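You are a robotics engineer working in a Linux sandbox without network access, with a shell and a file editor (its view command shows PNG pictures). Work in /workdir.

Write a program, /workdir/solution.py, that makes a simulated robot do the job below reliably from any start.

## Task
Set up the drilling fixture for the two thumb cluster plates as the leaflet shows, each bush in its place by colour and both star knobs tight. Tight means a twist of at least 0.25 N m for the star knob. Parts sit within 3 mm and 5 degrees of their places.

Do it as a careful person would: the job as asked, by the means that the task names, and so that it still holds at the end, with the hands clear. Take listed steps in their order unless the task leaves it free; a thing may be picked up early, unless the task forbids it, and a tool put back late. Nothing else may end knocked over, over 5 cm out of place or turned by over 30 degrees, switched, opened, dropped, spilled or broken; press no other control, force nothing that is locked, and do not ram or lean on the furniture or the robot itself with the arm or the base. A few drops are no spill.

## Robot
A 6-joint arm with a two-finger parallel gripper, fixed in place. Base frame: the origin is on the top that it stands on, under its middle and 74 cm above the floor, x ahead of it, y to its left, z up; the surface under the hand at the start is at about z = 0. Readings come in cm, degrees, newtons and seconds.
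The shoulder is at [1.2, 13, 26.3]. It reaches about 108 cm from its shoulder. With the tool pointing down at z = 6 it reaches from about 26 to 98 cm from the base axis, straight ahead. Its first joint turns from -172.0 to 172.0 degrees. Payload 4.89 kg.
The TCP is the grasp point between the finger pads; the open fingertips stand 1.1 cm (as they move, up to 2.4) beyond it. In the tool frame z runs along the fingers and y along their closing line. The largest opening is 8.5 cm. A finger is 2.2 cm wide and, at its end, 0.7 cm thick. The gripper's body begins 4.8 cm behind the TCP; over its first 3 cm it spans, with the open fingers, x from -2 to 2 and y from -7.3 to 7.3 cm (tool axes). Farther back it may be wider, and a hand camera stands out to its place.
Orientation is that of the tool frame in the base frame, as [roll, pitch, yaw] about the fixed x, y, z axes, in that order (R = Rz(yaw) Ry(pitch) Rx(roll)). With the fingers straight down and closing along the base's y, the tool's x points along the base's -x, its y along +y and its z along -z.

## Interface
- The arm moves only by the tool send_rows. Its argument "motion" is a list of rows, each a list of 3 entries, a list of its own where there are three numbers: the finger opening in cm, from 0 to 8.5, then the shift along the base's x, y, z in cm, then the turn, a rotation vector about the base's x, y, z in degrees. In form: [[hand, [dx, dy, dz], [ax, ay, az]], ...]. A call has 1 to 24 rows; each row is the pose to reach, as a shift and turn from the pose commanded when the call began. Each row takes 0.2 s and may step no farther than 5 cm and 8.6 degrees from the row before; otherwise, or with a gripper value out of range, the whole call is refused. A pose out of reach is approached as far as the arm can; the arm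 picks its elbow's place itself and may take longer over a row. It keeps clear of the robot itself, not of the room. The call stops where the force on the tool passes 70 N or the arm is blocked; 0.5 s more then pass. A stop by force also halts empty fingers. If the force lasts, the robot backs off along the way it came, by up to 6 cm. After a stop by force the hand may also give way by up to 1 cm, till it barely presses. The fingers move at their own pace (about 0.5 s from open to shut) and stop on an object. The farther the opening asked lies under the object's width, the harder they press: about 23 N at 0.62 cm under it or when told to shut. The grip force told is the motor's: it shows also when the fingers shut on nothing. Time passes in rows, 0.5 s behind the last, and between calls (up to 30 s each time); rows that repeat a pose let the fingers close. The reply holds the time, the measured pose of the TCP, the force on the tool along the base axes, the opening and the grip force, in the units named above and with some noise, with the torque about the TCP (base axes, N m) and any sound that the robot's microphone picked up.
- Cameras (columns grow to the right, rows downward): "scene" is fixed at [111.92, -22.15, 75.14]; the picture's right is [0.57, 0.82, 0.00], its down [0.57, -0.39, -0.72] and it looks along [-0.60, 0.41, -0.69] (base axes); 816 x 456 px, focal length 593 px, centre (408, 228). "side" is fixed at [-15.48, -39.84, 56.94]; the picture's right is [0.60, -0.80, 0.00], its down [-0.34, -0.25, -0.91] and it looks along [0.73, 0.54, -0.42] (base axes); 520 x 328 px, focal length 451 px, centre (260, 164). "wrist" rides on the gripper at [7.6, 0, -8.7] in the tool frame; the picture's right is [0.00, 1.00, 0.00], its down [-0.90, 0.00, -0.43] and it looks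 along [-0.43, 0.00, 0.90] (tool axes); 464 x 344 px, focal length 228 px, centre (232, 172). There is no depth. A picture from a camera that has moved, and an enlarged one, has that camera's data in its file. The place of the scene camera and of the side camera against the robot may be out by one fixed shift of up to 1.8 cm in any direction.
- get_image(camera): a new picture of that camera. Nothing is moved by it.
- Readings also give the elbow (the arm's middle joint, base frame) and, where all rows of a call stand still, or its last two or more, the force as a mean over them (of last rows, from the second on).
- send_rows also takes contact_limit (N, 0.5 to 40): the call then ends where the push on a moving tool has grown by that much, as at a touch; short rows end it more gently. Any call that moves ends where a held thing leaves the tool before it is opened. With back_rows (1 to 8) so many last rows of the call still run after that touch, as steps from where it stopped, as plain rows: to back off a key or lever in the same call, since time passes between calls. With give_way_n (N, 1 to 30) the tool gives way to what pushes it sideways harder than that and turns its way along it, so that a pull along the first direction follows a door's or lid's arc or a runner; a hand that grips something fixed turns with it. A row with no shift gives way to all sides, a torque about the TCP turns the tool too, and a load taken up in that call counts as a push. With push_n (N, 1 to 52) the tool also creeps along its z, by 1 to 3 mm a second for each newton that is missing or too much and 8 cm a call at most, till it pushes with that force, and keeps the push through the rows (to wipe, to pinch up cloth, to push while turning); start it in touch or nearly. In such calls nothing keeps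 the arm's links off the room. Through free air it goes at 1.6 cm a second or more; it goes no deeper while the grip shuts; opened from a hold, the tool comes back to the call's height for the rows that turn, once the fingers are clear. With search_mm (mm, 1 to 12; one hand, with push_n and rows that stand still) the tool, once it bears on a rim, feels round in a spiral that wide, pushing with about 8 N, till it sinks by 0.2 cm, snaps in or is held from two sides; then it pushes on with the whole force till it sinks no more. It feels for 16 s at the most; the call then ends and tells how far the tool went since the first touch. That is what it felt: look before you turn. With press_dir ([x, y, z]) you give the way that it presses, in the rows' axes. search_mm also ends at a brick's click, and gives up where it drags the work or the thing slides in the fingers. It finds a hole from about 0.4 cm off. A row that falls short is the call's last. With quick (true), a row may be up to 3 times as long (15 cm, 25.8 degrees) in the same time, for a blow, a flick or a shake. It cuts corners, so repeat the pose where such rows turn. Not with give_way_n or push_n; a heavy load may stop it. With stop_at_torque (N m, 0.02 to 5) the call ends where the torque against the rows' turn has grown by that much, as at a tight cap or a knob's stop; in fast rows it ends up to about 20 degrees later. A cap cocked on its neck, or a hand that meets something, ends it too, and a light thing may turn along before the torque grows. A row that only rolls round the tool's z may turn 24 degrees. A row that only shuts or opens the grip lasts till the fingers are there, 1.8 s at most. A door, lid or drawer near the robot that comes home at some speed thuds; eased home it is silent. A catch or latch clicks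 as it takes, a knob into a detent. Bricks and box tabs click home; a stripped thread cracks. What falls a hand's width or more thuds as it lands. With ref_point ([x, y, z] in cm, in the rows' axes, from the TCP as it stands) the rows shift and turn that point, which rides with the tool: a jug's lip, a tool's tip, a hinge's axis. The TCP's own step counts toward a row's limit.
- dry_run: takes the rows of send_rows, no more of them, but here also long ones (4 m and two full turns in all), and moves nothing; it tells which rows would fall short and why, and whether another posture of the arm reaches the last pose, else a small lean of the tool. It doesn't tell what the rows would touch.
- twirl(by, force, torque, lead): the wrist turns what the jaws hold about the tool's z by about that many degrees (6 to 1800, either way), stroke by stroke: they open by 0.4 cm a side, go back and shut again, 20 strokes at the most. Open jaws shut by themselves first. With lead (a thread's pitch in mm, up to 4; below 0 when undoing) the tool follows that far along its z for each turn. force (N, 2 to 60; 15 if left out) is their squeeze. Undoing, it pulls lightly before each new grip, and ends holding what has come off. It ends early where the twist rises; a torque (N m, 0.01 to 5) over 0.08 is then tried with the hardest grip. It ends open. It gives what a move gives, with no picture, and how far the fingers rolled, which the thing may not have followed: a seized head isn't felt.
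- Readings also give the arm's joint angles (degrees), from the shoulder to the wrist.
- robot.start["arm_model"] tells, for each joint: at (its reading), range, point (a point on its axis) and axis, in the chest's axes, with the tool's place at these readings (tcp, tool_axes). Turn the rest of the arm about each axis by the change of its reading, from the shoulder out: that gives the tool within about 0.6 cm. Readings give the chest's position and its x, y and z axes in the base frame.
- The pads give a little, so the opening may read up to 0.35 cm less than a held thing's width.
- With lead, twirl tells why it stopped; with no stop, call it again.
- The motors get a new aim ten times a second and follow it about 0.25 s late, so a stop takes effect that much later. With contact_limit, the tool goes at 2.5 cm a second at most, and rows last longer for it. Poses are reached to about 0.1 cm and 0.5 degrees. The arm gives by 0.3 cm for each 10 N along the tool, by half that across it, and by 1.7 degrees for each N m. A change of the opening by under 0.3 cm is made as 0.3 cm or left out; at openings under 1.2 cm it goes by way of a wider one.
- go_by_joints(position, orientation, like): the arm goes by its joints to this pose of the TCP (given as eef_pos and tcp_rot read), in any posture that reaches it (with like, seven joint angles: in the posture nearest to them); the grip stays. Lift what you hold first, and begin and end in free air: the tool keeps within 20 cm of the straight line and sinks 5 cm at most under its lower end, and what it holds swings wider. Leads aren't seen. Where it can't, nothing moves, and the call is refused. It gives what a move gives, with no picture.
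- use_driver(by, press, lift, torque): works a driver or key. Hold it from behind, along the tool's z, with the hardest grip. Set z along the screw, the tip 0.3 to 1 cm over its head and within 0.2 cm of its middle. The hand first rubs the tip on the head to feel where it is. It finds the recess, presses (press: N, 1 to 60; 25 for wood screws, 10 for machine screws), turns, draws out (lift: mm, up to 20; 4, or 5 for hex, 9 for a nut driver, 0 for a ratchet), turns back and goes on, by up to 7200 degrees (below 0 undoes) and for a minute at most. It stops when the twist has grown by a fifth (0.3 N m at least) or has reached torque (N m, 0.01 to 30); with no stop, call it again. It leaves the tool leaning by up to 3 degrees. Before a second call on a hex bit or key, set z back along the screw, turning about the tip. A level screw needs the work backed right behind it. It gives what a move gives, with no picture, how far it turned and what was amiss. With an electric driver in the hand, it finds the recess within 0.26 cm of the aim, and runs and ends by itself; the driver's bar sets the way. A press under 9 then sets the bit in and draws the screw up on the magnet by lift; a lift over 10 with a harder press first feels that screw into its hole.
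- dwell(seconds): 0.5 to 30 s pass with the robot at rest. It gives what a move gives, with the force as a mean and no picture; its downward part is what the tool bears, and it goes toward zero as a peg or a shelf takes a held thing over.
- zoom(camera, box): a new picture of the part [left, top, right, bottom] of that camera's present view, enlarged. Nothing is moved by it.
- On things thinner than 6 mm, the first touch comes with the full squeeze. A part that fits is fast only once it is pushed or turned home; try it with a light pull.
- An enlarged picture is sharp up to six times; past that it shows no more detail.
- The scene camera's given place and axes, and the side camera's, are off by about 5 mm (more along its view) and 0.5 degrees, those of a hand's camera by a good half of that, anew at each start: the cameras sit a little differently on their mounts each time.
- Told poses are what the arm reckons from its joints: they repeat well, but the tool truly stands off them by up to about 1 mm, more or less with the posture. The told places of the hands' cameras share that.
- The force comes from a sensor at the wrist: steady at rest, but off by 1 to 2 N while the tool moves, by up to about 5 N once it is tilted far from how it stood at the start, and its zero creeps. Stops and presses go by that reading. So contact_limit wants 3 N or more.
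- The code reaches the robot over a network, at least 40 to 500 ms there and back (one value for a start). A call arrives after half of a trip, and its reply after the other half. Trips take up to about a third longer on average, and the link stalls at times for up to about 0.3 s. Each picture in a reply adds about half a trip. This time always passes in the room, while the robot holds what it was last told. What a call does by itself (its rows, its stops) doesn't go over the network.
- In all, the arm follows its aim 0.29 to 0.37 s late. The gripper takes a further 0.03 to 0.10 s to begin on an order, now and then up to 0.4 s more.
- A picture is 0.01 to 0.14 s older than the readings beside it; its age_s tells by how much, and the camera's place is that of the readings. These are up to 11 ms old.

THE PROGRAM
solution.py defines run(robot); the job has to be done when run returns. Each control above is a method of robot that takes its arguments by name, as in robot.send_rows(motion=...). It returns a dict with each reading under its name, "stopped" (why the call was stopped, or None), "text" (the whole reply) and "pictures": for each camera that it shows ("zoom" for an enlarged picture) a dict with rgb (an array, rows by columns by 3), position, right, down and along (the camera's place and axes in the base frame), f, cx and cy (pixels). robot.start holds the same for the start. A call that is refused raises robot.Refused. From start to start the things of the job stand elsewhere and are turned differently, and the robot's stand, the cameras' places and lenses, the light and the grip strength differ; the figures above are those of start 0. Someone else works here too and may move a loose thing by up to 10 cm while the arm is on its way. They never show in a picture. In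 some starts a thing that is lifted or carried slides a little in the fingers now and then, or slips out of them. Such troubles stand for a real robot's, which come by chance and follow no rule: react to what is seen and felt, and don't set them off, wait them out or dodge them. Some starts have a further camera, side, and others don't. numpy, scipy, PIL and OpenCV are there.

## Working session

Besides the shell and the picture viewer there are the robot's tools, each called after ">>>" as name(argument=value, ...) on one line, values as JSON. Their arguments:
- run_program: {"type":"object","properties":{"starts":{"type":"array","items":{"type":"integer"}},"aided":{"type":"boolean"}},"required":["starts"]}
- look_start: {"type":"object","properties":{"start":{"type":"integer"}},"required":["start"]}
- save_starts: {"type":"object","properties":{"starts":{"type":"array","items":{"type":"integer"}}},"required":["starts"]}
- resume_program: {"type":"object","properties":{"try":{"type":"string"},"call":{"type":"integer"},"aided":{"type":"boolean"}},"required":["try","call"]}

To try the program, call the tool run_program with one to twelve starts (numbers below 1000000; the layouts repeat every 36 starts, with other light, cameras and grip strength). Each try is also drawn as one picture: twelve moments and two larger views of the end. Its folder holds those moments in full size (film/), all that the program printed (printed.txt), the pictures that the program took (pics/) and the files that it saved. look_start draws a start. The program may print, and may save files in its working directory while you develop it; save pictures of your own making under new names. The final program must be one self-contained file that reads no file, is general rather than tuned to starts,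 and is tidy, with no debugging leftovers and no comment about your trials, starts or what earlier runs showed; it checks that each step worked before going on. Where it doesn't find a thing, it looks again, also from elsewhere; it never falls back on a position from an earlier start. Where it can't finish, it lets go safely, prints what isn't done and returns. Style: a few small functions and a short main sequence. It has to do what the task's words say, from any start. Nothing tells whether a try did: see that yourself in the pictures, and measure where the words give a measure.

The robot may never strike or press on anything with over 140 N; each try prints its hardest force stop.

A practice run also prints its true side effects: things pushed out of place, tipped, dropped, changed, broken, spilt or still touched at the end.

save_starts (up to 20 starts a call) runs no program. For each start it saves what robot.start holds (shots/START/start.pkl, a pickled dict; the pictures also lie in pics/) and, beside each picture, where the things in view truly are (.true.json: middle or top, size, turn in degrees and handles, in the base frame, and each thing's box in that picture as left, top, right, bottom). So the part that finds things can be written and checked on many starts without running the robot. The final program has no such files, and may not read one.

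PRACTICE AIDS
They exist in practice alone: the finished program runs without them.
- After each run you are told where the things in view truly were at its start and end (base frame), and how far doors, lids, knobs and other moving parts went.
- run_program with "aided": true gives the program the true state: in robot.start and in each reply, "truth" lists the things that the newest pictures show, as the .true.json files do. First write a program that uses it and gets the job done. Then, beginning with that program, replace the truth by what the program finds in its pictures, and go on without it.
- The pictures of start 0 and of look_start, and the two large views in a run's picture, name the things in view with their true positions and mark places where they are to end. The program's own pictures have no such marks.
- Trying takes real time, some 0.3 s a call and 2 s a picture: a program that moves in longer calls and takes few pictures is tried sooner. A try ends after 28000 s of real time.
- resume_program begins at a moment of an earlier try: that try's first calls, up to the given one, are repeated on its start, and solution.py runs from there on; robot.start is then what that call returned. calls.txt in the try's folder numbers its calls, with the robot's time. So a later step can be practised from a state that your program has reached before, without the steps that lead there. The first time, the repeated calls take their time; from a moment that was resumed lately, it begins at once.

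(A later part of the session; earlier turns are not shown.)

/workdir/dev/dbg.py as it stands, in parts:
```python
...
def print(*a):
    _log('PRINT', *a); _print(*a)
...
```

>>> run_program(starts=[0,1,2,3,4,5,7,8,9,11,14,15], aided=true)

```text
start 0: the program ran to its end; ended at 397 s after 326 calls; force stops 0; side effects: none; picture: runs/013_start0/film.png
truly, at the start (base frame, cm): backing board middle [48.5, 28.8, 0.5], turned 2.0 degrees; thumb cluster plate middle [22.6, 12.0, 1.6], turned 16.0 degrees; thumb cluster plate middle [19.9, 20.8, 1.6], turned 18.0 degrees; drill template middle [66.2, 29.6, 0.5], turned 177.0 degrees; wide drill bush middle [69.0, 4.9, 1.0], turned -164.0 degrees; narrow drill bush middle [66.1, 17.5, 1.0], turned 165.0 degrees; narrow drill bush middle [82.5, 27.7, 1.0], turned 157.0 degrees; wide drill bush middle [80.9, 6.8, 1.0], turned -9.0 degrees; locating pin middle [71.8, 20.5, 3.0], turned -1.0 degrees; clamp strap middle [47.8, 8.2, 0.5], turned 151.0 degrees; clamp washer middle [79.8, 20.3, 2.2], turned -1.0 degrees; locating pin middle [75.8, 20.4, 3.0], turned -1.0 degrees; clamp strap middle [69.2, 10.5, 0.5], turned -176.0 degrees; clamp washer middle [83.8, 20.2, 2.2], turned -1.0 degrees; star knob middle [75.5, 39.0, 1.3], turned 83.0 degrees; star knob middle [79.5, 47.3, 1.3], turned 12.0 degrees
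truly, at the end (base frame, cm): backing board middle [50.0, 18.5, 2.3], turned 0.0 degrees; thumb cluster plate middle [22.1, 12.6, 1.6], turned 17.0 degrees; thumb cluster plate middle [50.0, 18.5, 2.9], turned 0.0 degrees; drill template middle [66.2, 29.6, 0.5], turned 177.0 degrees; wide drill bush middle [69.0, 4.9, 1.0], turned -164.0 degrees; narrow drill bush middle [66.1, 17.5, 1.0], turned 165.0 degrees; narrow drill bush middle [82.5, 27.7, 1.0], turned 157.0 degrees; wide drill bush middle [80.9, 6.8, 1.0], turned -9.0 degrees; locating pin middle [44.4, 19.9, 2.8], turned 0.0 degrees; clamp strap middle [47.8, 8.2, 0.5], turned 151.0 degrees; clamp washer middle [79.8, 20.3, 2.2], turned -1.0 degrees; locating pin middle [55.4, 17.2, 2.8], turned 0.0 degrees; clamp strap middle [69.2, 10.5, 0.5], turned -176.0 degrees; clamp washer middle [83.8, 20.2, 2.2], turned -1.0 degrees; star knob middle [75.5, 39.0, 1.3], turned 83.0 degrees; star knob middle [79.5, 47.3, 1.3], turned 12.0 degrees
Trying again: no clear way.
Trying again: no clear way.
Trying again: no clear way.
Trying again: no clear way.
Trying again: no clear way.
Trying again: no clear way.
Trying again: no clear way.
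Stopped: the thumb cluster plate could not be fitted. Not fitted: thumb cluster plate, drill template, gold bush, gold bush, black bush, black bush, clamp strap, clamp strap, clamp washer, clamp washer, star knob, star knob.
t=397

start 1: the program ran to its end; ended at 893 s after 454 calls; force stops 1, the hardest at 70 N; side effects: none; picture: runs/013_start1/film.png
truly, at the start (base frame, cm): backing board middle [55.7, -13.5, 0.5], turned -41.0 degrees; thumb cluster plate middle [32.9, -4.2, 1.6], turned -29.0 degrees; thumb cluster plate middle [37.2, 3.9, 1.6], turned -27.0 degrees; drill template middle [38.8, -32.7, 0.5], turned -50.0 degrees; wide drill bush middle [47.8, -42.2, 1.0], turned -91.0 degrees; narrow drill bush middle [52.8, -40.9, 1.0], turned -124.0 degrees; narrow drill bush middle [65.6, -57.4, 1.0], turned -62.0 degrees; wide drill bush middle [54.0, -57.5, 1.0], turned -67.0 degrees; locating pin middle [68.2, -39.1, 3.0], turned -47.0 degrees; clamp strap middle [76.4, -34.3, 0.5], turned -27.0 degrees; clamp washer middle [73.7, -44.9, 2.2], turned -47.0 degrees; locating pin middle [70.9, -42.0, 3.0], turned -47.0 degrees; clamp strap middle [67.9, -26.6, 0.5], turned -24.0 degrees; clamp washer middle [76.4, -47.8, 2.2], turned -47.0 degrees; star knob middle [79.8, -41.3, 1.3], turned 142.0 degrees; star knob middle [87.8, -39.1, 1.3], turned -42.0 degrees
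truly, at the end (base frame, cm): backing board middle [52.0, -25.8, 2.2], turned -45.0 degrees; thumb cluster plate middle [52.0, -25.8, 2.8], turned -45.0 degrees; thumb cluster plate middle [52.0, -25.8, 3.1], turned -45.0 degrees; drill template middle [51.9, -25.9, 3.8], turned -45.0 degrees; wide drill bush middle [48.5, -24.2, 4.3], turned -95.0 degrees; narrow drill bush middle [51.9, -24.0, 4.3], turned -94.0 degrees; narrow drill bush middle [51.6, -27.4, 4.3], turned -137.0 degrees; wide drill bush middle [55.0, -27.1, 4.3], turned -53.0 degrees; locating pin middle [49.0, -20.9, 2.8], turned -45.0 degrees; clamp strap middle [58.9, -32.8, 4.8], turned -45.0 degrees; clamp washer middle [45.1, -18.9, 5.5], turned -47.0 degrees; locating pin middle [54.9, -30.6, 2.8], turned -45.0 degrees; clamp strap middle [45.1, -18.9, 4.8], turned -45.0 degrees; clamp washer middle [58.9, -32.7, 5.5], turned -47.0 degrees; star knob middle [45.0, -18.9, 7.0], turned 92.0 degrees; star knob middle [58.9, -32.7, 7.0], turned -86.0 degrees
Trying again: the gold bush is not in the hand.
t=893

start 2: the program ran to its end; ended at 822 s after 418 calls; force stops 0; side effects: none; picture: runs/013_start2/film.png
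truly, at the start (base frame, cm): backing board middle [30.6, -36.8, 0.5], turned -82.0 degrees; thumb cluster plate middle [21.5, -19.2, 1.6], turned -84.0 degrees; thumb cluster plate middle [30.7, -17.9, 1.6], turned -81.0 degrees; drill template middle [29.9, -56.6, 0.5], turned -86.0 degrees; wide drill bush middle [16.6, -66.6, 1.6], turned -90.0 degrees; narrow drill bush middle [9.6, -65.7, 1.0], turned 99.0 degrees; narrow drill bush middle [8.9, -76.5, 1.0], turned -158.0 degrees; wide drill bush middle [-1.7, -67.1, 1.0], turned 25.0 degrees; locating pin middle [21.0, -62.6, 3.0], turned -90.0 degrees; clamp strap middle [27.2, -71.9, 0.5], turned -87.0 degrees; clamp washer middle [21.0, -70.6, 2.2], turned -90.0 degrees; locating pin middle [21.0, -66.6, 3.0], turned -90.0 degrees; clamp strap middle [1.9, -76.7, 0.5], turned -166.0 degrees; clamp washer middle [21.0, -74.6, 2.2], turned -90.0 degrees; star knob middle [25.4, -80.7, 1.3], turned -85.0 degrees; star knob middle [40.7, -75.4, 1.3], turned -99.0 degrees
truly, at the end (base frame, cm): backing board middle [18.5, -45.0, 2.2], turned -90.0 degrees; thumb cluster plate middle [18.5, -45.0, 2.8], turned -90.0 degrees; thumb cluster plate middle [18.4, -45.0, 3.1], turned -90.0 degrees; drill template middle [18.5, -45.0, 3.8], turned -90.0 degrees; wide drill bush middle [17.1, -41.4, 4.3], turned -105.0 degrees; narrow drill bush middle [19.7, -43.6, 4.3], turned 130.0 degrees; narrow drill bush middle [17.1, -45.8, 4.3], turned 109.0 degrees; wide drill bush middle [19.7, -48.0, 4.3], turned 40.0 degrees; locating pin middle [19.9, -39.4, 2.8], turned -90.0 degrees; clamp strap middle [18.4, -35.2, 4.8], turned -90.0 degrees; clamp washer middle [18.5, -35.2, 5.5], turned -91.0 degrees;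 locating pin middle [17.2, -50.4, 2.8], turned -90.0 degrees; clamp strap middle [18.5, -54.8, 4.8], turned -90.0 degrees; clamp washer middle [18.5, -54.8, 5.5], turned -90.0 degrees; star knob middle [18.5, -35.2, 7.0], turned -133.0 degrees; star knob middle [18.5, -54.8, 7.0], turned -76.0 degrees
t=822

start 3: the program ran to its end; ended at 914 s after 422 calls; force stops 0; side effects: none; picture: runs/013_start3/film.png
truly, at the start (base frame, cm): backing board middle [47.1, 35.8, 0.5], turned 9.0 degrees; thumb cluster plate middle [27.1, 16.5, 1.6], turned 26.0 degrees; thumb cluster plate middle [22.8, 24.6, 1.6], turned 28.0 degrees; drill template middle [66.5, 35.4, 0.5], turned 13.0 degrees; wide drill bush middle [63.3, 3.2, 1.0], turned 157.0 degrees; narrow drill bush middle [70.5, 26.9, 1.0], turned 42.0 degrees; narrow drill bush middle [78.1, 6.1, 1.0], turned -171.0 degrees; wide drill bush middle [73.0, 1.9, 1.0], turned -119.0 degrees; locating pin middle [76.4, 25.6, 3.0], turned 4.0 degrees; clamp strap middle [63.5, 15.1, 0.5], turned -4.0 degrees; clamp washer middle [84.4, 26.1, 2.2], turned 4.0 degrees; locating pin middle [80.4, 25.8, 3.0], turned 4.0 degrees; clamp strap middle [80.1, 37.3, 0.5], turned -67.0 degrees; clamp washer middle [88.4, 26.3, 2.2], turned 4.0 degrees; star knob middle [84.7, 45.9, 1.3], turned 66.0 degrees; star knob middle [75.8, 46.0, 1.3], turned 18.0 degrees
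truly, at the end (base frame, cm): backing board middle [55.1, 23.5, 2.2], turned 0.0 degrees; thumb cluster plate middle [55.0, 23.6, 2.8], turned 0.0 degrees; thumb cluster plate middle [55.0, 23.5, 3.1], turned 0.0 degrees; drill template middle [55.0, 23.6, 3.8], turned 0.0 degrees; wide drill bush middle [51.5, 22.2, 4.3], turned 156.0 degrees; narrow drill bush middle [53.6, 24.9, 4.3], turned 57.0 degrees; narrow drill bush middle [55.8, 22.3, 4.3], turned -81.0 degrees; wide drill bush middle [58.0, 24.8, 4.3], turned -104.0 degrees; locating pin middle [49.4, 24.9, 2.8], turned 14.0 degrees; clamp strap middle [45.3, 23.5, 4.8], turned 0.0 degrees; clamp washer middle [45.2, 23.5, 5.5], turned 2.0 degrees; locating pin middle [60.4, 22.2, 2.8], turned 14.0 degrees; clamp strap middle [64.9, 23.5, 4.8], turned 0.0 degrees; clamp washer middle [64.8, 23.5, 5.5], turned 2.0 degrees; star knob middle [64.8, 23.5, 7.0], turned 32.0 degrees; star knob middle [45.2, 23.5, 7.0], turned -24.0 degrees
Trying again: the drill template is no longer where it was.
t=913

start 4: the program ran to its end; ended at 907 s after 410 calls; force stops 0; side effects: none; picture: runs/013_start4/film.png
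truly, at the start (base frame, cm): backing board middle [29.3, -24.6, 0.5], turned 161.0 degrees; thumb cluster plate middle [37.1, -3.8, 1.6], turned -43.0 degrees; thumb cluster plate middle [43.3, 3.0, 1.6], turned -41.0 degrees; drill template middle [68.7, -29.2, 0.5], turned -50.0 degrees; wide drill bush middle [50.5, -37.6, 1.0], turned -25.0 degrees; narrow drill bush middle [53.4, -51.7, 1.0], turned 54.0 degrees; narrow drill bush middle [52.7, -56.9, 1.0], turned 167.0 degrees; wide drill bush middle [54.3, -42.5, 1.0], turned 174.0 degrees; locating pin middle [66.9, -37.9, 3.0], turned -43.0 degrees; clamp strap middle [55.3, -14.3, 0.5], turned 70.0 degrees; clamp washer middle [72.8, -43.4, 2.2], turned -43.0 degrees; locating pin middle [69.9, -40.6, 3.0], turned -43.0 degrees; clamp strap middle [88.3, -44.4, 0.5], turned -144.0 degrees; clamp washer middle [75.7, -46.1, 2.2], turned -43.0 degrees; star knob middle [79.4, -39.6, 1.3], turned 63.0 degrees; star knob middle [81.6, -31.8, 1.3], turned -56.0 degrees
truly, at the end (base frame, cm): backing board middle [52.0, -25.8, 2.2], turned -45.0 degrees; thumb cluster plate middle [52.0, -25.8, 2.8], turned -45.0 degrees; thumb cluster plate middle [52.0, -25.9, 3.1], turned -45.0 degrees; drill template middle [52.0, -25.9, 3.8], turned -45.0 degrees; wide drill bush middle [48.6, -24.2, 4.3], turned -25.0 degrees; narrow drill bush middle [52.0, -24.0, 4.3], turned 84.0 degrees; narrow drill bush middle [51.6, -27.4, 4.3], turned 92.0 degrees; wide drill bush middle [55.0, -27.1, 4.3], turned -172.0 degrees; locating pin middle [49.0, -20.9, 2.8], turned -45.0 degrees; clamp strap middle [45.1, -18.8, 4.8], turned 135.0 degrees; clamp washer middle [45.0, -18.8, 5.5], turned -43.0 degrees; locating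 pin middle [54.9, -30.6, 2.8], turned -45.0 degrees; clamp strap middle [58.8, -32.7, 4.8], turned 135.0 degrees; clamp washer middle [58.9, -32.8, 5.5], turned -45.0 degrees; star knob middle [58.9, -32.7, 7.0], turned 37.0 degrees; star knob middle [45.1, -18.9, 7.0], turned -89.0 degrees
t=907

start 5: the program ran to its end; ended at 1043 s after 450 calls; force stops 0; side effects: none; picture: runs/013_start5/film.png
truly, at the start (base frame, cm): backing board middle [52.0, 30.0, 0.5], turned 168.0 degrees; thumb cluster plate middle [33.6, 12.8, 1.6], turned 17.0 degrees; thumb cluster plate middle [30.7, 21.6, 1.6], turned 19.0 degrees; drill template middle [70.5, 27.9, 0.5], turned -16.0 degrees; wide drill bush middle [86.8, 11.5, 1.6], turned 4.0 degrees; narrow drill bush middle [74.9, 11.3, 1.0], turned 92.0 degrees; narrow drill bush middle [95.3, 24.2, 1.0], turned -86.0 degrees; wide drill bush middle [90.8, 11.7, 1.6], turned 4.0 degrees; locating pin middle [82.5, 15.6, 3.0], turned 4.0 degrees; clamp strap middle [84.4, 33.0, 0.5], turned 153.0 degrees; clamp washer middle [90.5, 16.1, 2.2], turned 4.0 degrees; locating pin middle [86.5, 15.9, 3.0], turned 4.0 degrees; clamp strap middle [64.5, 0.3, 0.5], turned 132.0 degrees; clamp washer middle [94.5, 16.4, 2.2], turned 4.0 degrees; star knob middle [88.5, 22.8, 1.3], turned -83.0 degrees; star knob middle [94.1, 37.3, 1.3], turned 163.0 degrees
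truly, at the end (base frame, cm): backing board middle [60.0, 18.5, 2.3], turned 0.0 degrees; thumb cluster plate middle [60.0, 18.5, 2.8], turned 0.0 degrees; thumb cluster plate middle [60.0, 18.5, 3.1], turned 0.0 degrees; drill template middle [60.0, 18.6, 3.8], turned 0.0 degrees; wide drill bush middle [56.4, 17.3, 4.3], turned -10.0 degrees; narrow drill bush middle [58.6, 19.9, 4.3], turned 123.0 degrees; narrow drill bush middle [60.8, 17.3, 4.3], turned 4.0 degrees; wide drill bush middle [63.0, 19.9, 4.3], turned 47.0 degrees; locating pin middle [54.4, 19.9, 2.8], turned 11.0 degrees; clamp strap middle [69.8, 18.5, 4.8], turned 180.0 degrees; clamp washer middle [50.2, 18.5, 5.5], turned 3.0 degrees; locating pin middle [65.4, 17.3, 2.8], turned 11.0 degrees; clamp strap middle [50.2, 18.5, 4.8], turned -180.0 degrees; clamp washer middle [69.7, 18.5, 5.5], turned 3.0 degrees; star knob middle [50.2, 18.5, 7.0], turned -165.0 degrees; star knob middle [69.8, 18.5, 7.0], turned 77.0 degrees
Trying again: the drill template is no longer where it was.
t=1043

start 7: the program ran to its end; ended at 474 s after 351 calls; force stops 0; side effects: none; picture: runs/013_start7/film.png
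truly, at the start (base frame, cm): backing board middle [45.3, 35.1, 0.5], turned 15.0 degrees; thumb cluster plate middle [26.8, 19.1, 1.6], turned -5.0 degrees; thumb cluster plate middle [27.5, 28.3, 1.6], turned -3.0 degrees; drill template middle [66.9, 33.6, 0.5], turned -17.0 degrees; wide drill bush middle [64.9, 9.7, 1.0], turned 60.0 degrees; narrow drill bush middle [58.2, 8.0, 1.0], turned 178.0 degrees; narrow drill bush middle [92.0, 19.0, 1.0], turned 99.0 degrees; wide drill bush middle [74.3, 6.4, 1.0], turned 61.0 degrees; locating pin middle [75.0, 24.7, 3.0], turned 0.0 degrees; clamp strap middle [86.0, 12.8, 0.5], turned -174.0 degrees; clamp washer middle [83.0, 24.7, 2.2], turned 0.0 degrees; locating pin middle [79.0, 24.7, 3.0], turned 0.0 degrees; clamp strap middle [48.9, 15.5, 0.5], turned 41.0 degrees; clamp washer middle [87.0, 24.7, 2.2], turned 0.0 degrees; star knob middle [87.9, 31.6, 1.3], turned 138.0 degrees; star knob middle [89.4, 41.4, 1.3], turned -32.0 degrees
truly, at the end (base frame, cm): backing board middle [57.4, 23.8, 4.8], turned -2.0 degrees; thumb cluster plate middle [26.8, 19.1, 1.6], turned -5.0 degrees; thumb cluster plate middle [27.5, 28.3, 1.6], turned -3.0 degrees; drill template middle [66.9, 33.6, 0.5], turned -17.0 degrees; wide drill bush middle [64.9, 9.7, 1.0], turned 60.0 degrees; narrow drill bush middle [58.2, 8.0, 1.0], turned 178.0 degrees; narrow drill bush middle [92.0, 19.0, 1.0], turned 99.0 degrees; wide drill bush middle [74.3, 6.4, 1.0], turned 61.0 degrees; locating pin middle [49.4, 24.9, 2.8], turned 13.0 degrees; clamp strap middle [86.0, 12.8, 0.5], turned -174.0 degrees; clamp washer middle [83.0, 24.7, 2.2], turned 0.0 degrees; locating pin middle [60.4, 22.2, 2.8], turned 0.0 degrees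; clamp strap middle [48.9, 15.5, 0.5], turned 41.0 degrees; clamp washer middle [87.0, 24.7, 2.2], turned 0.0 degrees; star knob middle [87.9, 31.6, 1.3], turned 138.0 degrees; star knob middle [89.4, 41.4, 1.3], turned -32.0 degrees
Trying again: the backing board does not go into its place.
Trying again: no backing board was found that can be taken.
Trying again: no backing board was found that can be taken.
Trying again: no backing board was found that can be taken.
Trying again: no backing board was found that can be taken.
Trying again: no backing board was found that can be taken.
Stopped: the backing board could not be fitted. Not fitted: backing board, thumb cluster plate, thumb cluster plate, drill template, gold bush, gold bush, black bush, black bush, clamp strap, clamp strap, clamp washer, clamp washer, star knob, star knob.
t=474

start 8: the program ran to its end; ended at 405 s after 267 calls; force stops 0; side effects: none; picture: runs/013_start8/film.png
truly, at the start (base frame, cm): backing board middle [37.9, -28.2, 0.5], turned 110.0 degrees; thumb cluster plate middle [26.5, -14.4, 1.6], turned -7.0 degrees; thumb cluster plate middle [27.4, -5.3, 1.6], turned -5.0 degrees; drill template middle [76.4, -31.1, 0.5], turned 151.0 degrees; wide drill bush middle [52.7, -41.2, 1.0], turned 109.0 degrees; narrow drill bush middle [69.2, -35.4, 1.0], turned 146.0 degrees; narrow drill bush middle [72.4, -50.7, 1.6], turned -45.0 degrees; wide drill bush middle [58.0, -48.4, 1.0], turned 175.0 degrees; locating pin middle [67.0, -39.1, 3.0], turned -45.0 degrees; clamp strap middle [68.0, -59.0, 0.5], turned -154.0 degrees; clamp washer middle [72.6, -44.7, 2.2], turned -45.0 degrees; locating pin middle [69.8, -41.9, 3.0], turned -45.0 degrees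; clamp strap middle [91.5, -31.6, 0.5], turned -122.0 degrees; clamp washer middle [75.5, -47.6, 2.2], turned -45.0 degrees; star knob middle [82.4, -44.5, 1.3], turned -60.0 degrees; star knob middle [87.2, -38.6, 1.3], turned -39.0 degrees
truly, at the end (base frame, cm): backing board middle [52.0, -25.8, 2.3], turned -45.0 degrees; thumb cluster plate middle [52.0, -25.8, 2.9], turned -45.0 degrees; thumb cluster plate middle [52.0, -25.7, 3.2], turned -45.0 degrees; drill template middle [54.1, -11.6, 0.5], turned 150.0 degrees; wide drill bush middle [52.7, -41.2, 1.0], turned 109.0 degrees; narrow drill bush middle [69.2, -35.4, 1.0], turned 146.0 degrees; narrow drill bush middle [72.4, -50.7, 1.6], turned -45.0 degrees; wide drill bush middle [58.0, -48.4, 1.0], turned 175.0 degrees; locating pin middle [49.0, -20.8, 2.8], turned -45.0 degrees; clamp strap middle [68.0, -59.0, 0.5], turned -154.0 degrees; clamp washer middle [72.6, -44.7, 2.2], turned -45.0 degrees; locating pin middle [54.9, -30.5, 2.8], turned -56.0 degrees; clamp strap middle [91.5, -31.6, 0.5], turned -122.0 degrees; clamp washer middle [75.5, -47.6, 2.2], turned -45.0 degrees; star knob middle [82.4, -44.5, 1.3], turned -60.0 degrees; star knob middle [87.2, -38.6, 1.3], turned -39.0 degrees
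Stopped: the drill template could not be fitted. Not fitted: drill template, gold bush, gold bush, black bush, black bush, clamp strap, clamp strap, clamp washer, clamp washer, star knob, star knob.
t=405

start 9: the program ran to its end; ended at 195 s after 145 calls; force stops 0; side effects: none; picture: runs/013_start9/film.png
truly, at the start (base frame, cm): backing board middle [53.9, 4.3, 0.5], turned -50.0 degrees; thumb cluster plate middle [24.5, 7.4, 1.6], turned -76.0 degrees; thumb cluster plate middle [33.4, 9.9, 1.6], turned -74.0 degrees; drill template middle [68.7, -13.4, 0.5], turned -41.0 degrees; wide drill bush middle [52.9, -35.3, 1.0], turned -144.0 degrees; narrow drill bush middle [49.3, -31.2, 1.0], turned 79.0 degrees; narrow drill bush middle [71.1, -40.1, 1.0], turned -79.0 degrees; wide drill bush middle [60.4, -44.1, 1.0], turned -63.0 degrees; locating pin middle [67.0, -24.9, 3.0], turned -45.0 degrees; clamp strap middle [46.8, -23.2, 0.5], turned 176.0 degrees; clamp washer middle [72.6, -30.6, 2.2], turned -45.0 degrees; locating pin middle [69.8, -27.8, 3.0], turned -45.0 degrees; clamp strap middle [81.1, -23.5, 0.5], turned -43.0 degrees; clamp washer middle [75.5, -33.4, 2.2], turned -45.0 degrees; star knob middle [80.4, -36.8, 1.3], turned -174.0 degrees; star knob middle [89.7, -24.3, 1.3], turned 47.0 degrees
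truly, at the end (base frame, cm): backing board middle [52.0, -11.7, 2.3], turned -45.0 degrees; thumb cluster plate middle [24.6, 7.4, 1.6], turned -76.0 degrees; thumb cluster plate middle [52.1, -11.7, 2.9], turned -45.0 degrees; drill template middle [68.7, -13.4, 0.5], turned -41.0 degrees; wide drill bush middle [52.9, -35.3, 1.0], turned -144.0 degrees; narrow drill bush middle [49.3, -31.2, 1.0], turned 79.0 degrees; narrow drill bush middle [71.1, -40.1, 1.0], turned -79.0 degrees; wide drill bush middle [60.4, -44.1, 1.0], turned -63.0 degrees; locating pin middle [49.0, -6.7, 2.8], turned -45.0 degrees; clamp strap middle [46.8, -23.2, 0.5], turned 176.0 degrees; clamp washer middle [72.6, -30.6, 2.2], turned -45.0 degrees; locating pin middle [54.9, -16.4, 2.8], turned -44.0 degrees; clamp strap middle [81.1, -23.5, 0.5], turned -43.0 degrees; clamp washer middle [75.5, -33.4, 2.2], turned -45.0 degrees; star knob middle [80.4, -36.8, 1.3], turned -174.0 degrees; star knob middle [89.7, -24.3, 1.3], turned 47.0 degrees
Trying again: a move was stopped (out of reach).
Trying again: a move was stopped (out of reach).
Stopped: a move was stopped (out of reach). Not fitted: thumb cluster plate, drill template, gold bush, gold bush, black bush, black bush, clamp strap, clamp strap, clamp washer, clamp washer, star knob, star knob.
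t=195

start 11: the program ran to its end; ended at 907 s after 445 calls; force stops 0; side effects: none; picture: runs/013_start11/film.png
truly, at the start (base frame, cm): backing board middle [59.0, -1.7, 0.5], turned -44.0 degrees; thumb cluster plate middle [34.3, -4.2, 1.6], turned -34.0 degrees; thumb cluster plate middle [39.3, 3.6, 1.6], turned -32.0 degrees; drill template middle [42.6, -29.5, 0.5], turned -99.0 degrees; wide drill bush middle [80.8, -33.0, 1.0], turned -93.0 degrees; narrow drill bush middle [72.0, -45.5, 1.0], turned 20.0 degrees; narrow drill bush middle [78.2, -25.4, 1.0], turned 82.0 degrees; wide drill bush middle [76.6, -40.8, 1.6], turned -45.0 degrees; locating pin middle [74.0, -32.0, 3.0], turned -45.0 degrees; clamp strap middle [63.6, -54.4, 0.5], turned 12.0 degrees; clamp washer middle [79.7, -37.7, 2.2], turned -45.0 degrees; locating pin middle [76.9, -34.8, 3.0], turned -45.0 degrees; clamp strap middle [88.0, -29.2, 0.5], turned -38.0 degrees; clamp washer middle [82.5, -40.5, 2.2], turned -45.0 degrees; star knob middle [90.6, -38.0, 1.3], turned -94.0 degrees; star knob middle [87.5, -21.3, 1.3], turned -48.0 degrees
truly, at the end (base frame, cm): backing board middle [59.0, -18.7, 2.2], turned -45.0 degrees; thumb cluster plate middle [59.0, -18.7, 2.8], turned -45.0 degrees; thumb cluster plate middle [59.0, -18.7, 3.1], turned -45.0 degrees; drill template middle [59.0, -18.7, 3.8], turned -45.0 degrees; wide drill bush middle [55.5, -17.1, 4.3], turned 162.0 degrees; narrow drill bush middle [58.9, -16.8, 4.3], turned 47.0 degrees; narrow drill bush middle [58.6, -20.2, 4.3], turned 157.0 degrees; wide drill bush middle [62.0, -19.9, 4.3], turned -91.0 degrees; locating pin middle [56.1, -13.8, 2.8], turned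 -35.0 degrees; clamp strap middle [65.9, -25.6, 4.8], turned -46.0 degrees; locating pin middle [61.9, -23.4, 2.8], turned -45.0 degrees; clamp strap middle [52.1, -11.7, 4.8], turned -45.0 degrees; clamp washer middle [66.0, -25.6, 5.5], turned -45.0 degrees; star knob middle [66.0, -25.6, 7.0], turned 67.0 degrees; star knob middle [52.1, -11.8, 7.0], turned -80.0 degrees; bush stand middle [76.7, -37.8, 1.2], turned -45.0 degrees
t=907

start 14: the program ran to its end; ended at 409 s after 322 calls; force stops 0; side effects: none; picture: runs/013_start14/film.png
truly, at the start (base frame, cm): backing board middle [51.3, 2.7, 0.5], turned -14.0 degrees; thumb cluster plate middle [27.5, 20.6, 1.6], turned 7.0 degrees; thumb cluster plate middle [26.2, 29.7, 1.6], turned 9.0 degrees; drill template middle [72.5, 30.6, 0.5], turned -15.0 degrees; wide drill bush middle [66.6, 9.1, 1.0], turned -121.0 degrees; narrow drill bush middle [73.1, 9.0, 1.0], turned -113.0 degrees; narrow drill bush middle [90.6, 15.5, 0.9], turned 144.0 degrees; wide drill bush middle [77.3, 2.9, 1.0], turned -96.0 degrees; locating pin middle [75.0, 19.7, 3.0], turned 0.0 degrees; clamp strap middle [87.3, 44.0, 0.5], turned 111.0 degrees; clamp washer middle [83.0, 19.7, 2.2], turned 0.0 degrees; locating pin middle [79.0, 19.7, 3.0], turned 0.0 degrees; clamp strap middle [57.3, 31.0, 0.5], turned -116.0 degrees; clamp washer middle [87.0, 19.7, 2.2], turned 0.0 degrees; star knob middle [89.4, 26.3, 1.3], turned -16.0 degrees; star knob middle [81.0, 41.8, 1.3], turned 21.0 degrees
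truly, at the end (base frame, cm): backing board middle [55.0, 18.6, 2.3], turned 0.0 degrees; thumb cluster plate middle [55.1, 18.5, 2.9], turned 0.0 degrees; thumb cluster plate middle [55.1, 18.5, 3.2], turned 0.0 degrees; drill template middle [55.1, 18.5, 3.8], turned 0.0 degrees; wide drill bush middle [51.5, 17.2, 4.4], turned -136.0 degrees; narrow drill bush middle [53.7, 19.8, 4.4], turned -97.0 degrees; narrow drill bush middle [69.6, 1.9, 0.9], turned -119.0 degrees; wide drill bush middle [58.1, 19.8, 4.4], turned -82.0 degrees; locating pin middle [49.4, 19.9, 2.8], turned 12.0 degrees; clamp strap middle [87.3, 44.0, 0.5], turned 111.0 degrees; clamp washer middle [83.0, 19.7, 2.2], turned 0.0 degrees; locating pin middle [60.4, 17.2, 2.8], turned -3.0 degrees; clamp strap middle [57.3, 31.0, 0.5], turned -116.0 degrees; clamp washer middle [87.0, 19.7, 2.2], turned 0.0 degrees; star knob middle [89.4, 26.3, 1.3], turned -16.0 degrees; star knob middle [81.0, 41.8, 1.3], turned 21.0 degrees
Trying again: the fingers met something beside the black bush.
Trying again: the fingers met something beside the black bush.
Trying again: the fingers met something beside the black bush.
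Trying again: the fingers met something beside the black bush.
Trying again: the fingers met something beside the black bush.
Stopped: the black bush could not be fitted. Not fitted: black bush, clamp strap, clamp strap, clamp washer, clamp washer, star knob, star knob.
t=409

start 15: the program ran to its end; ended at 248 s after 404 calls; force stops 0; side effects: none; picture: runs/013_start15/film.png
truly, at the start (base frame, cm): backing board middle [36.3, -35.0, 0.5], turned 126.0 degrees; thumb cluster plate middle [28.7, -6.5, 1.6], turned -46.0 degrees; thumb cluster plate middle [35.2, 0.1, 1.6], turned -44.0 degrees; drill template middle [54.7, -12.3, 0.5], turned 126.0 degrees; wide drill bush middle [43.9, -44.2, 1.0], turned -120.0 degrees; narrow drill bush middle [50.5, -39.3, 1.0], turned -28.0 degrees; narrow drill bush middle [52.7, -62.3, 1.0], turned -29.0 degrees; wide drill bush middle [51.8, -51.9, 1.0], turned 11.0 degrees; locating pin middle [67.0, -39.1, 3.0], turned -45.0 degrees; clamp strap middle [65.3, -22.0, 0.5], turned -16.0 degrees; clamp washer middle [72.6, -44.7, 2.2], turned -45.0 degrees; locating pin middle [69.8, -41.9, 3.0], turned -45.0 degrees; clamp strap middle [78.3, -32.3, 0.5], turned 19.0 degrees; clamp washer middle [75.5, -47.6, 2.2], turned -45.0 degrees; star knob middle [79.9, -43.3, 1.3], turned -62.0 degrees; star knob middle [87.7, -30.7, 1.3], turned -23.0 degrees
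truly, at the end (base frame, cm): backing board middle [43.7, -52.8, 0.5], turned 120.0 degrees; thumb cluster plate middle [28.7, -6.5, 1.6], turned -46.0 degrees; thumb cluster plate middle [35.2, 0.1, 1.6], turned -44.0 degrees; drill template middle [54.7, -12.3, 0.5], turned 126.0 degrees; wide drill bush middle [43.9, -44.2, 1.0], turned -120.0 degrees; narrow drill bush middle [50.5, -39.3, 1.0], turned -27.0 degrees; narrow drill bush middle [52.7, -62.3, 1.0], turned -29.0 degrees; wide drill bush middle [51.8, -51.9, 1.0], turned 11.0 degrees; locating pin middle [49.0, -20.8, 2.8], turned -45.0 degrees; clamp strap middle [65.3, -22.0, 0.5], turned -16.0 degrees; clamp washer middle [72.6, -44.7, 2.2], turned -45.0 degrees; locating pin middle [54.9, -30.5, 2.8], turned -45.0 degrees; clamp strap middle [78.3, -32.3, 0.5], turned 19.0 degrees; clamp washer middle [75.5, -47.6, 2.2], turned -45.0 degrees; star knob middle [79.9, -43.3, 1.3], turned -62.0 degrees; star knob middle [87.7, -30.7, 1.3], turned -23.0 degrees
Stopped: the backing board could not be fitted. Not fitted: backing board, thumb cluster plate, thumb cluster plate, drill template, gold bush, gold bush, black bush, black bush, clamp strap, clamp strap, clamp washer, clamp washer, star knob, star knob.
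t=248
```

```bash
cd /workdir; cat > lg.sh <<'EOF'
#!/bin/bash
# lg.sh run pattern-context
grep -n -B${3:-6} -A${4:-2} -m${5:-1} "$2" runs/$1/log.txt | cut -c1-${W:-250}
EOF
chmod +x lg.sh; echo == 0; ./lg.sh 013_start0 PRINT 5 8; echo == 1; ./lg.sh 013_start1 PRINT 12 6; echo == 7;  ./lg.sh 013_start7 PRINT 28 0; echo == 9; ./lg.sh 013_start9 PRINT 5 8
```

```text
== 0
47- 162.5 c130  DONE backing board
48- 166.2 c134    near [('thumb cluster plate', [-27.4, -6.5, 1.4]), ('thumb cluster plate', [-30.2, 2.3, 1.4])]
49- 166.2 c135    plan thumb cluster plate [-27.41  -6.47   1.4 ] tilt 0 cpu 0.4 dry 0 cost 3.8 lean 18 hold 0.87 drop 0.75 tool [0.52 0.   1.62] take 0.0/6.80 leave 1.7/6.80
50- 170.8 c138      fit pick thumb cluster plate share 0.74 d [ 0. -0.  0.] rot [ 0.    0.   -0.14]
51- 173.6 c140      lower missing 0.00 w 6.80
52: 176.4 c142  PRINT Trying again: no clear way.
53- 183.4 c148    near [('thumb cluster plate', [-27.4, -6.4, 1.4]), ('thumb cluster plate', [-30.1, 2.3, 1.4])]
54- 183.4 c149    plan thumb cluster plate [-30.12   2.28   1.4 ] tilt 0 cpu 0.0 dry 0 cost 2.8 lean 12 hold 0.92 drop 0.64 tool [0.35 0.   1.66] take 0.0/6.80 leave 1.4/6.80
55- 188.2 c152      fit pick thumb cluster plate share 0.90 d [-0.01 -0.01  0.  ] rot [0.   0.   0.03]
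56- 191.0 c154      lower missing -0.03 w 6.84
57- 199.2 c160      fit look_in_hand thumb cluster plate share 0.90 d [0.01 0.   0.  ] rot [ 0.   -0.    0.13]
58- 199.2 c160      fit look_in_hand thumb cluster plate share 0.89 d [ 0.01  0.01 -0.02] rot [-0.35 -0.16  0.13]
59- 199.2 c161      fit look_in_hand fixture base share 0.60 d [-0.06 -0.01  0.  ] rot [ 0.    0.   -0.01]
60- 199.2 c161      hover part at [0.01 0.04 6.43] base seen at [-0.06 -0.01  0.  ] share 0.60
== 1
71- 198.4 c159      lower missing 0.02 w 6.84
72- 206.6 c165      fit look_in_hand drill template share 0.99 d [-0.07 -0.01 -0.  ] rot [ 0.   -0.   -0.26]
73- 206.6 c165      fit look_in_hand drill template share 0.98 d [-0.07 -0.01 -0.01] rot [-0.01 -0.31 -0.25]
74- 206.6 c166      fit look_in_hand fixture base share 0.57 d [ 0.1 -0.1  0. ] rot [0.   0.   0.02]
75- 206.6 c166      hover part at [-0.07 -0.01  6.42] base seen at [ 0.14 -0.01  0.  ] share 0.57
76- 211.9 c169      lower missing 0.07 w 5.60
77- 214.9 c172      fit is_fitted drill template share 0.95 d [-0.01  0.02  0.  ] rot [0.   0.   0.45]
78- 214.9 c172  DONE drill template
79- 218.6 c176    near [('gold bush', [8.7, -14.5, 0.0]), ('black bush', [11.2, -10.1, 0.0])]
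80- 218.6 c178    plan gold bush [  8.66 -14.55   0.  ] tilt 0 cpu 1.4 dry 0 cost 1.9 lean 0 hold 0.64 drop 0.00 tool [0.  0.  3.6] take 0.0/3.15 leave 0.0/3.15
81- 224.3 c181      fit pick gold bush share 0.89 d [-0.02 -0.01  0.  ] rot [0. 0. 0.]
82- 227.7 c183      lower missing -0.00 w 3.15
83: 229.1 c184  PRINT Trying again: the gold bush is not in the hand.
84- 235.1 c190    near [('gold bush', [16.9, -15.8, -0.0]), ('black bush', [11.2, -10.1, 0.0])]
85- 235.1 c192    plan gold bush [ 16.9  -15.78  -0.  ] tilt 0 cpu 0.9 dry 0 cost 1.9 lean 0 hold 0.64 drop 0.00 tool [0.  0.  3.6] take 0.0/3.15 leave 0.0/3.15
86- 240.6 c195      fit pick gold bush share 0.85 d [-0.03 -0.01  0.  ] rot [ 0.  0. -0.]
87- 244.1 c197      lower missing -0.01 w 3.15
88- 250.9 c202      fit look_in_hand gold bush share 0.87 d [-0.05 -0.02 -0.  ] rot [0. 0. 0.]
89- 250.9 c202      fit look_in_hand gold bush share 0.89 d [-0.12  0.09  0.15] rot [ 1.32  1.03 -0.  ]
== 7
32- 102.9 c74       lower missing 0.08 w 1.01
33- 105.9 c77       fit is_fitted locating pin share 0.78 d [-0.04 -0.02  0.  ] rot [0.   0.   0.09]
34- 105.9 c77   DONE locating pin
35- 109.7 c81     near [('backing board', [-9.7, 11.5, 0.0])]
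36- 109.7 c83     plan backing board [-9.72 11.54  0.  ] tilt 0 cpu 0.4 dry 0 cost 1.6 lean 0 hold 0.71 drop 0.00 tool [0.   0.   2.19] take 0.0/6.80 leave 0.0/6.80
37- 114.7 c86       fit pick backing board share 0.50 d [ 0.4  -0.78  0.  ] rot [0.   0.   0.68]
38- 117.8 c88       lower missing 0.03 w 6.80
39- 125.9 c94       fit look_in_hand backing board share 0.40 d [ 0.17 -0.01  0.  ] rot [ 0.    0.   -0.18]
40- 125.9 c94       fit look_in_hand backing board share 0.43 d [ 0.06 -0.01 -0.04] rot [ 0.6  -1.21 -0.23]
41- 125.9 c95       fit look_in_hand fixture base share 0.60 d [ 0.   -0.01  0.  ] rot [0.   0.   0.04]
42- 125.9 c95       hover part at [0.03 0.02 6.55] base seen at [ 0.   -0.01 -0.  ] share 0.60
43- 131.3 c98       send_rows {'contact_limit': 8} | stopped in row 11: the force on the tool changed by as much as was asked; the commanded pose now lies on the row's line, as far along as the tool got [ 0.03 -0.03  5.46] [ 0.9 -0.3  1.5] w 5.6 []
44- 131.3 c98       lower missing 1.53 w 5.60
45- 148.6 c99       send_rows {'push_n': 10, 'search_mm': 4, 'press_dir': [0, 0, -1]} | 0.0001, 1.0]] [ 0.13 -0.04  5.44] [-1.6 -0.3  8.2] w 5.6 []
46- 150.4 c101      fit look_in_hand backing board share 0.20 d [-0.4  -0.46  0.  ] rot [-0.   -0.   -1.56]
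47- 150.4 c101      fit look_in_hand backing board share 0.37 d [-0.32 -0.1   0.71] rot [-8.63 -9.02  1.85]
48- 150.4 c102      fit look_in_hand fixture base share 0.52 d [ 0.01 -0.01  0.  ] rot [ 0.    0.   -0.01]
49- 150.4 c102      hover part at [ 0.04 -0.07  5.66] base seen at [ 0.01 -0.01  0.  ] share 0.52
50- 156.0 c105      send_rows {'contact_limit': 8} | stopped in row 12: the force on the tool changed by as much as was asked; the commanded pose now lies on the row's line, as far along as the tool got [0.02 0.   5.42] [ 1.2 -0.8  1.2] w 5.6 []
51- 156.0 c105      lower missing 1.49 w 5.60
52- 173.3 c106      send_rows {'push_n': 10, 'search_mm': 4, 'press_dir': [0, 0, -1]} | 0.0001, 1.0]] [ 0.13 -0.1   5.37] [-0.5 -0.6  7.2] w 5.6 []
53- 175.3 c108      fit look_in_hand backing board share 0.24 d [-0.22 -0.43 -0.  ] rot [-0.   -0.   -0.89]
54- 175.3 c108      fit look_in_hand backing board share 0.46 d [-0.11 -0.15  0.84] rot [-2.55 -9.45  1.87]
55- 175.3 c109      fit look_in_hand fixture base share 0.53 d [ 0.01 -0.01  0.  ] rot [ 0.    0.   -0.02]
56- 175.3 c109      hover part at [-0.09 -0.26  6.58] base seen at [ 0.01 -0.01  0.  ] share 0.53
57- 180.4 c112      send_rows {'contact_limit': 8} | stopped in row 8: the force on the tool changed by as much as was asked; the commanded pose now lies on the row's line, as far along as the tool got [0.29 0.06 5.4 ] [1.1 0.1 1.3] w 5.6 []
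58- 180.4 c112      lower missing 2.34 w 5.60
59- 197.7 c113      send_rows {'push_n': 10, 'search_mm': 4, 'press_dir': [0, 0, -1]} |  1.0]] [0.37 0.01 5.34] [0.8 1.  5. ] w 5.6 []
60: 199.3 c114  PRINT Trying again: the backing board does not go into its place.
== 9
58- 174.4 c129    near [('thumb cluster plate', [-32.9, -5.9, 1.4])]
59- 174.4 c132    plan thumb cluster plate [-32.92  -5.91   1.4 ] tilt 0 cpu 0.1 dry 2 cost 10.1 lean 36 hold 0.64 drop 0.91 tool [-3.06  0.    1.48] take 1.9/6.80 leave 2.5/6.80
60- 181.2 c135      fit pick thumb cluster plate share 0.97 d [0.04 0.01 0.  ] rot [0.   0.   0.05]
61- 184.2 c137      lower missing -0.01 w 6.85
62- 186.7 c139      send_rows {} |  [-35.48  -4.29   3.17] [ 0.4 -0.4 -1.4] w 5.61 []
63: 186.7 c139  PRINT Trying again: a move was stopped (out of reach).
64- 192.9 c143      send_rows {} |  [-35.53  -4.35  24.42] [-0.1 -0.2 -1.1] w 8.53 []
65- 192.9 c143  PRINT Trying again: a move was stopped (out of reach).
66- 195.1 c145      send_rows {} |  [-35.53  -4.33  24.43] [-0.1 -0.1 -1. ] w 8.53 []
67- 195.1 c145  PRINT Stopped: a move was stopped (out of reach). Not fitted: thumb cluster plate, drill template, gold bush, gold bush, black bush, black bush, clamp strap, clamp strap, clamp washer, clamp washer, star knob, star knob.
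```

```bash
cd /workdir; echo == 8; grep -n "plan drill\|ASIDE" runs/013_start8/log.txt | cut -c1-220 | head -12; echo == 15;  grep -n "plan back\|ASIDE" runs/013_start15/log.txt | cut -c1-220 | head -8; echo == 14; ./lg.sh 013_start14 PRINT 16 0; echo; grep -h "70 N\|passed" runs/013_start1/log.txt | cut -c1-300
```

```text
== 8
70: 238.7 c151    plan drill template [20.99 13.53 -0.  ] tilt 0 cpu 0.9 dry 0 None
71: 238.7 c153    plan drill template [20.99 13.53 -0.  ] tilt 0 cpu 0.1 dry 0 cost 1.2 lean 0 hold 0.79 drop 0.00 tool [0.   0.   2.19] take 0.0/6.80 leave 0.0/6.80
79: 262.9 c167  ASIDE drill template
81: 266.8 c171    plan drill template [ 6.46 11.2  -0.  ] tilt 0 cpu 0.6 dry 0 None
82: 266.8 c173    plan drill template [ 6.46 11.2  -0.  ] tilt 0 cpu 0.1 dry 0 cost 1.2 lean 0 hold 0.79 drop 0.00 tool [0.   0.   2.19] take 0.0/6.80 leave 0.0/6.80
91: 291.1 c187  ASIDE drill template
93: 295.2 c191    plan drill template [-8.57 11.5  -0.  ] tilt 0 cpu 0.4 dry 0 None
94: 295.2 c193    plan drill template [-8.57 11.5  -0.  ] tilt 0 cpu 0.1 dry 0 cost 1.2 lean 0 hold 0.79 drop 0.00 tool [0.   0.   2.19] take 0.0/6.80 leave 0.0/6.80
102: 319.1 c207  ASIDE drill template
104: 322.9 c211    plan drill template [ 6.42 11.21 -0.  ] tilt 0 cpu 0.5 dry 0 None
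105: 322.9 c213    plan drill template [ 6.42 11.21 -0.  ] tilt 0 cpu 0.1 dry 0 cost 1.2 lean 0 hold 0.79 drop 0.00 tool [0.   0.   2.19] take 0.0/6.80 leave 0.0/6.80
114: 347.9 c227  ASIDE drill template
== 15
36:  99.5 c280    plan backing board [ -4.64 -17.63  -0.  ] tilt 0 cpu 1.8 dry 199 None
37:  99.5 c284    plan backing board [ -4.64 -17.63  -0.  ] tilt 0 cpu 0.1 dry 2 cost 1.6 lean 0 hold 0.71 drop 0.00 tool [0.   0.   2.19] take 0.0/6.80 leave 0.0/6.80
46: 132.8 c299  ASIDE backing board
48: 135.8 c303    plan backing board [ 15.94 -10.98  -0.  ] tilt 0 cpu 0.4 dry 0 None
49: 135.8 c305    plan backing board [ 15.94 -10.98  -0.  ] tilt 0 cpu 0.0 dry 0 cost 1.6 lean 0 hold 0.71 drop 0.00 tool [0.   0.   2.19] take 0.0/6.80 leave 0.0/6.80
58: 156.0 c320  ASIDE backing board
60: 159.1 c324    plan backing board [ 12.57 -25.22  -0.  ] tilt 0 cpu 0.3 dry 0 None
61: 159.1 c326    plan backing board [ 12.57 -25.22  -0.  ] tilt 0 cpu 0.1 dry 0 cost 1.6 lean 0 hold 0.71 drop 0.00 tool [0.   0.   2.19] take 0.0/6.80 leave 0.0/6.80
== 14
115- 296.2 c246    plan black bush [34.67 -3.02  0.45] tilt 63 cpu 0.9 dry 0 None
116- 296.2 c247    plan black bush [34.67 -3.02  0.45] tilt 63 cpu 0.1 dry 0 cost 4.2 lean -54 hold 1.00 drop 0.00 tool [-1.61  0.    2.54] take 0.0/3.15 leave 0.3/3.15
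117- 305.1 c250      fit pick black bush share 0.82 d [ 0.02 -0.03  0.  ] rot [0. 0. 0.]
118- 308.4 c252      lower missing 0.00 w 3.15
119- 316.6 c258      fit look_in_hand black bush share 0.61 d [ 0.03 -0.01  0.  ] rot [ 0. -0.  0.]
120- 316.6 c258      fit look_in_hand black bush share 0.87 d [ 0.01 -0.34  0.68] rot [4.05 0.04 0.16]
121- 316.6 c259      fit look_in_hand fixture base share 0.00 d [-0.  0.  0.] rot [0. 0. 0.]
122- 316.6 c259      hover part at [ 14.46 -18.     2.55] base seen at [-0.  0.  0.] share 0.00
123- 318.9 c260      send_rows {'contact_limit': 4} | stopped in row 7: the force on the tool changed by as much as was asked; the commanded pose now lies on the row's line, as far along as the tool got [ 14.51 -15.85   3.05] [ 0.8 -0.5  1.7] w 1.93 
124- 318.9 c260      lower missing 0.84 w 1.93
125- 321.7 c262  ASIDE black bush
126- 326.5 c266    near [('black bush', [14.6, -17.5, 0.5])]
127- 326.5 c267    plan black bush [ 14.58 -17.49   0.45] tilt 63 cpu 0.2 dry 0 cost 2.8 lean 0 hold 0.79 drop 0.00 tool [-0.45  0.    3.48] take 0.2/3.15 leave 1.0/3.15
128- 333.2 c270      fit pick black bush share 0.89 d [-0.08  0.07  0.  ] rot [-0. -0. -0.]
129- 335.8 c272      send_rows {'contact_limit': 6} | stopped in row 4: the force on the tool changed by as much as was asked; the commanded pose now lies on the row's line, as far along as the tool got [ 14.4  -14.48   4.13] [-1.4 -3.  -0.1] w 3.12 
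130- 335.8 c272      lower missing 1.70 w 3.12
131: 335.8 c272  PRINT Trying again: the fingers met something beside the black bush.

 662.2 c423      twirl {'by': 1800, 'force': 20, 'torque': 0.4, 'lead': 1.25} | stops so far: 1, the hardest at 70 N stopped: the force on the tool passed its limit at 70 N (the readings are from after the stop); the commanded pose is now the measured one fingers rolled: 0.0 strokes: 0 [-9.74  0.05 
 689.8 c424      twirl {'by': 1800, 'force': 20, 'torque': 0.4, 'lead': 1.25} | stops so far: 1, the hardest at 70 N fingers rolled: 225.0 strokes: 4 stopped: the twist at the wrist rose to the torque asked for [-9.72  0.02  9.09] [ 0.7  0.4 -0.4] w 5.72 []
 720.2 c447      send_rows {'contact_limit': 5} | stops so far: 1, the hardest at 70 N stopped in row 7: the force on the tool changed by as much as was asked; the commanded pose now lies on the row's line, as far along as the tool got [ 9.79  0.01 10.  ] [ 0.  -0.3 -0.1] w 3.8 []
 786.7 c448      twirl {'by': 1800, 'force': 20, 'torque': 0.4, 'lead': 1.25} | stops so far: 1, the hardest at 70 N fingers rolled: 1050.0 strokes: 7 [9.8  0.01 9.68] [-0.5  0.4  0. ] w 5.68 []
 852.2 c449      twirl {'by': 1800, 'force': 20, 'torque': 0.4, 'lead': 1.25} | stops so far: 1, the hardest at 70 N fingers rolled: 900.0 strokes: 6 [9.85 0.04 9.45] [ 0.4  0.1 -0.8] w 5.68 []
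 888.1 c450      twirl {'by': 1800, 'force': 20, 'torque': 0.4, 'lead': 1.25} | stops so far: 1, the hardest at 70 N fingers rolled: 225.0 strokes: 4 stopped: the twist at the wrist rose to the torque asked for [9.86 0.01 9.32] [ 1.3 -0.3 -0.2] w 5.68 []
```

```bash
cd /workdir; python3 - <<'EOF'
import pickle
s=pickle.load(open('shots/9/start.pkl','rb'))
print(s['arm_model'])
EOF
grep -n -B3 -A1 "passed its limit" runs/013_start1/log.txt | cut -c1-330
cat > solution.py <<'EOF'
def run(robot):
    print(robot.start["text"])
    r=robot.send_rows(motion=[[0,[0,0,0],[0,0,0]]]*3)
    for d in ([0,0,2],[0,0,4],[0,0,6],[0,0,9],[0,0,15],[3,0,4],[3,-3,4],[0,-4,4],[0,4,4],[6,0,6],[-2,0,0],[-4,0,0]):
        print(d, robot.dry_run(motion=[[0,d,[0,0,0]]])["text"])
EOF
```

```text
{'at': [-75.96, -1.4, 0.0, 117.44, 116.08, 90.04, -76.01], 'range': [[-170.0, 170.0], [-95.0, 112.0], [0.0, 0.0], [2.0, 164.0], [-66.0, 273.0], [-170.0, 170.0], [-175.0, 175.0]], 'point': [[6.0, 0.0, 0.0], [19.39, 3.35, 0.0], [19.39, 3.35, 0.0], [6.43, 1.18, 42.49], [14.97, -32.99, 25.28], [27.29, -29.91, 25.28], [29.71, -39.62, 15.29]], 'axis': [[0.0, 0.0, 1.0], [0.9701, 0.2426, 0.0], [0.0, 0.0, 0.0], [0.9701, 0.2426, 0.0], [-0.9701, -0.2426, 0.0], [-0.2426, 0.9701, -0.0006], [-0.0005, -0.0008, -1.0]], 'slides': [False, False, False, False, False, False, False], 'tcp': [29.71, -39.63, 1.08], 'tool_axes': [[-1.0, -0.001, 0.0005], [-0.001, 1.0, -0.0008], [-0.0005, -0.0008, -1.0]]}
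183- 518.0 c420      lower missing 0.79 w 3.80
184- 587.3 c421      twirl {'by': 1800, 'force': 20, 'torque': 0.4, 'lead': 1.25} | fingers rolled: 1050.0 strokes: 7 [-9.78 -0.01  9.47] [-0.3 -0.2 -0.7] w 5.68 []
185- 652.6 c422      twirl {'by': 1800, 'force': 20, 'torque': 0.4, 'lead': 1.25} | fingers rolled: 900.0 strokes: 6 [-9.75  0.03  9.22] [ 0.1 -0.2 -1.4] w 5.68 []
186: 662.2 c423      twirl {'by': 1800, 'force': 20, 'torque': 0.4, 'lead': 1.25} | stops so far: 1, the hardest at 70 N stopped: the force on the tool passed its limit at 70 N (the readings are from after the stop); the commanded pose is now the measured one fingers rolled: 0.0 strokes: 0 [-9.74  0.05  9.21] [ 0.3  0.  -0.6] w 
187- 689.8 c424      twirl {'by': 1800, 'force': 20, 'torque': 0.4, 'lead': 1.25} | stops so far: 1, the hardest at 70 N fingers rolled: 225.0 strokes: 4 stopped: the twist at the wrist rose to the torque asked for [-9.72  0.02  9.09] [ 0.7  0.4 -0.4] w 5.72 []
```

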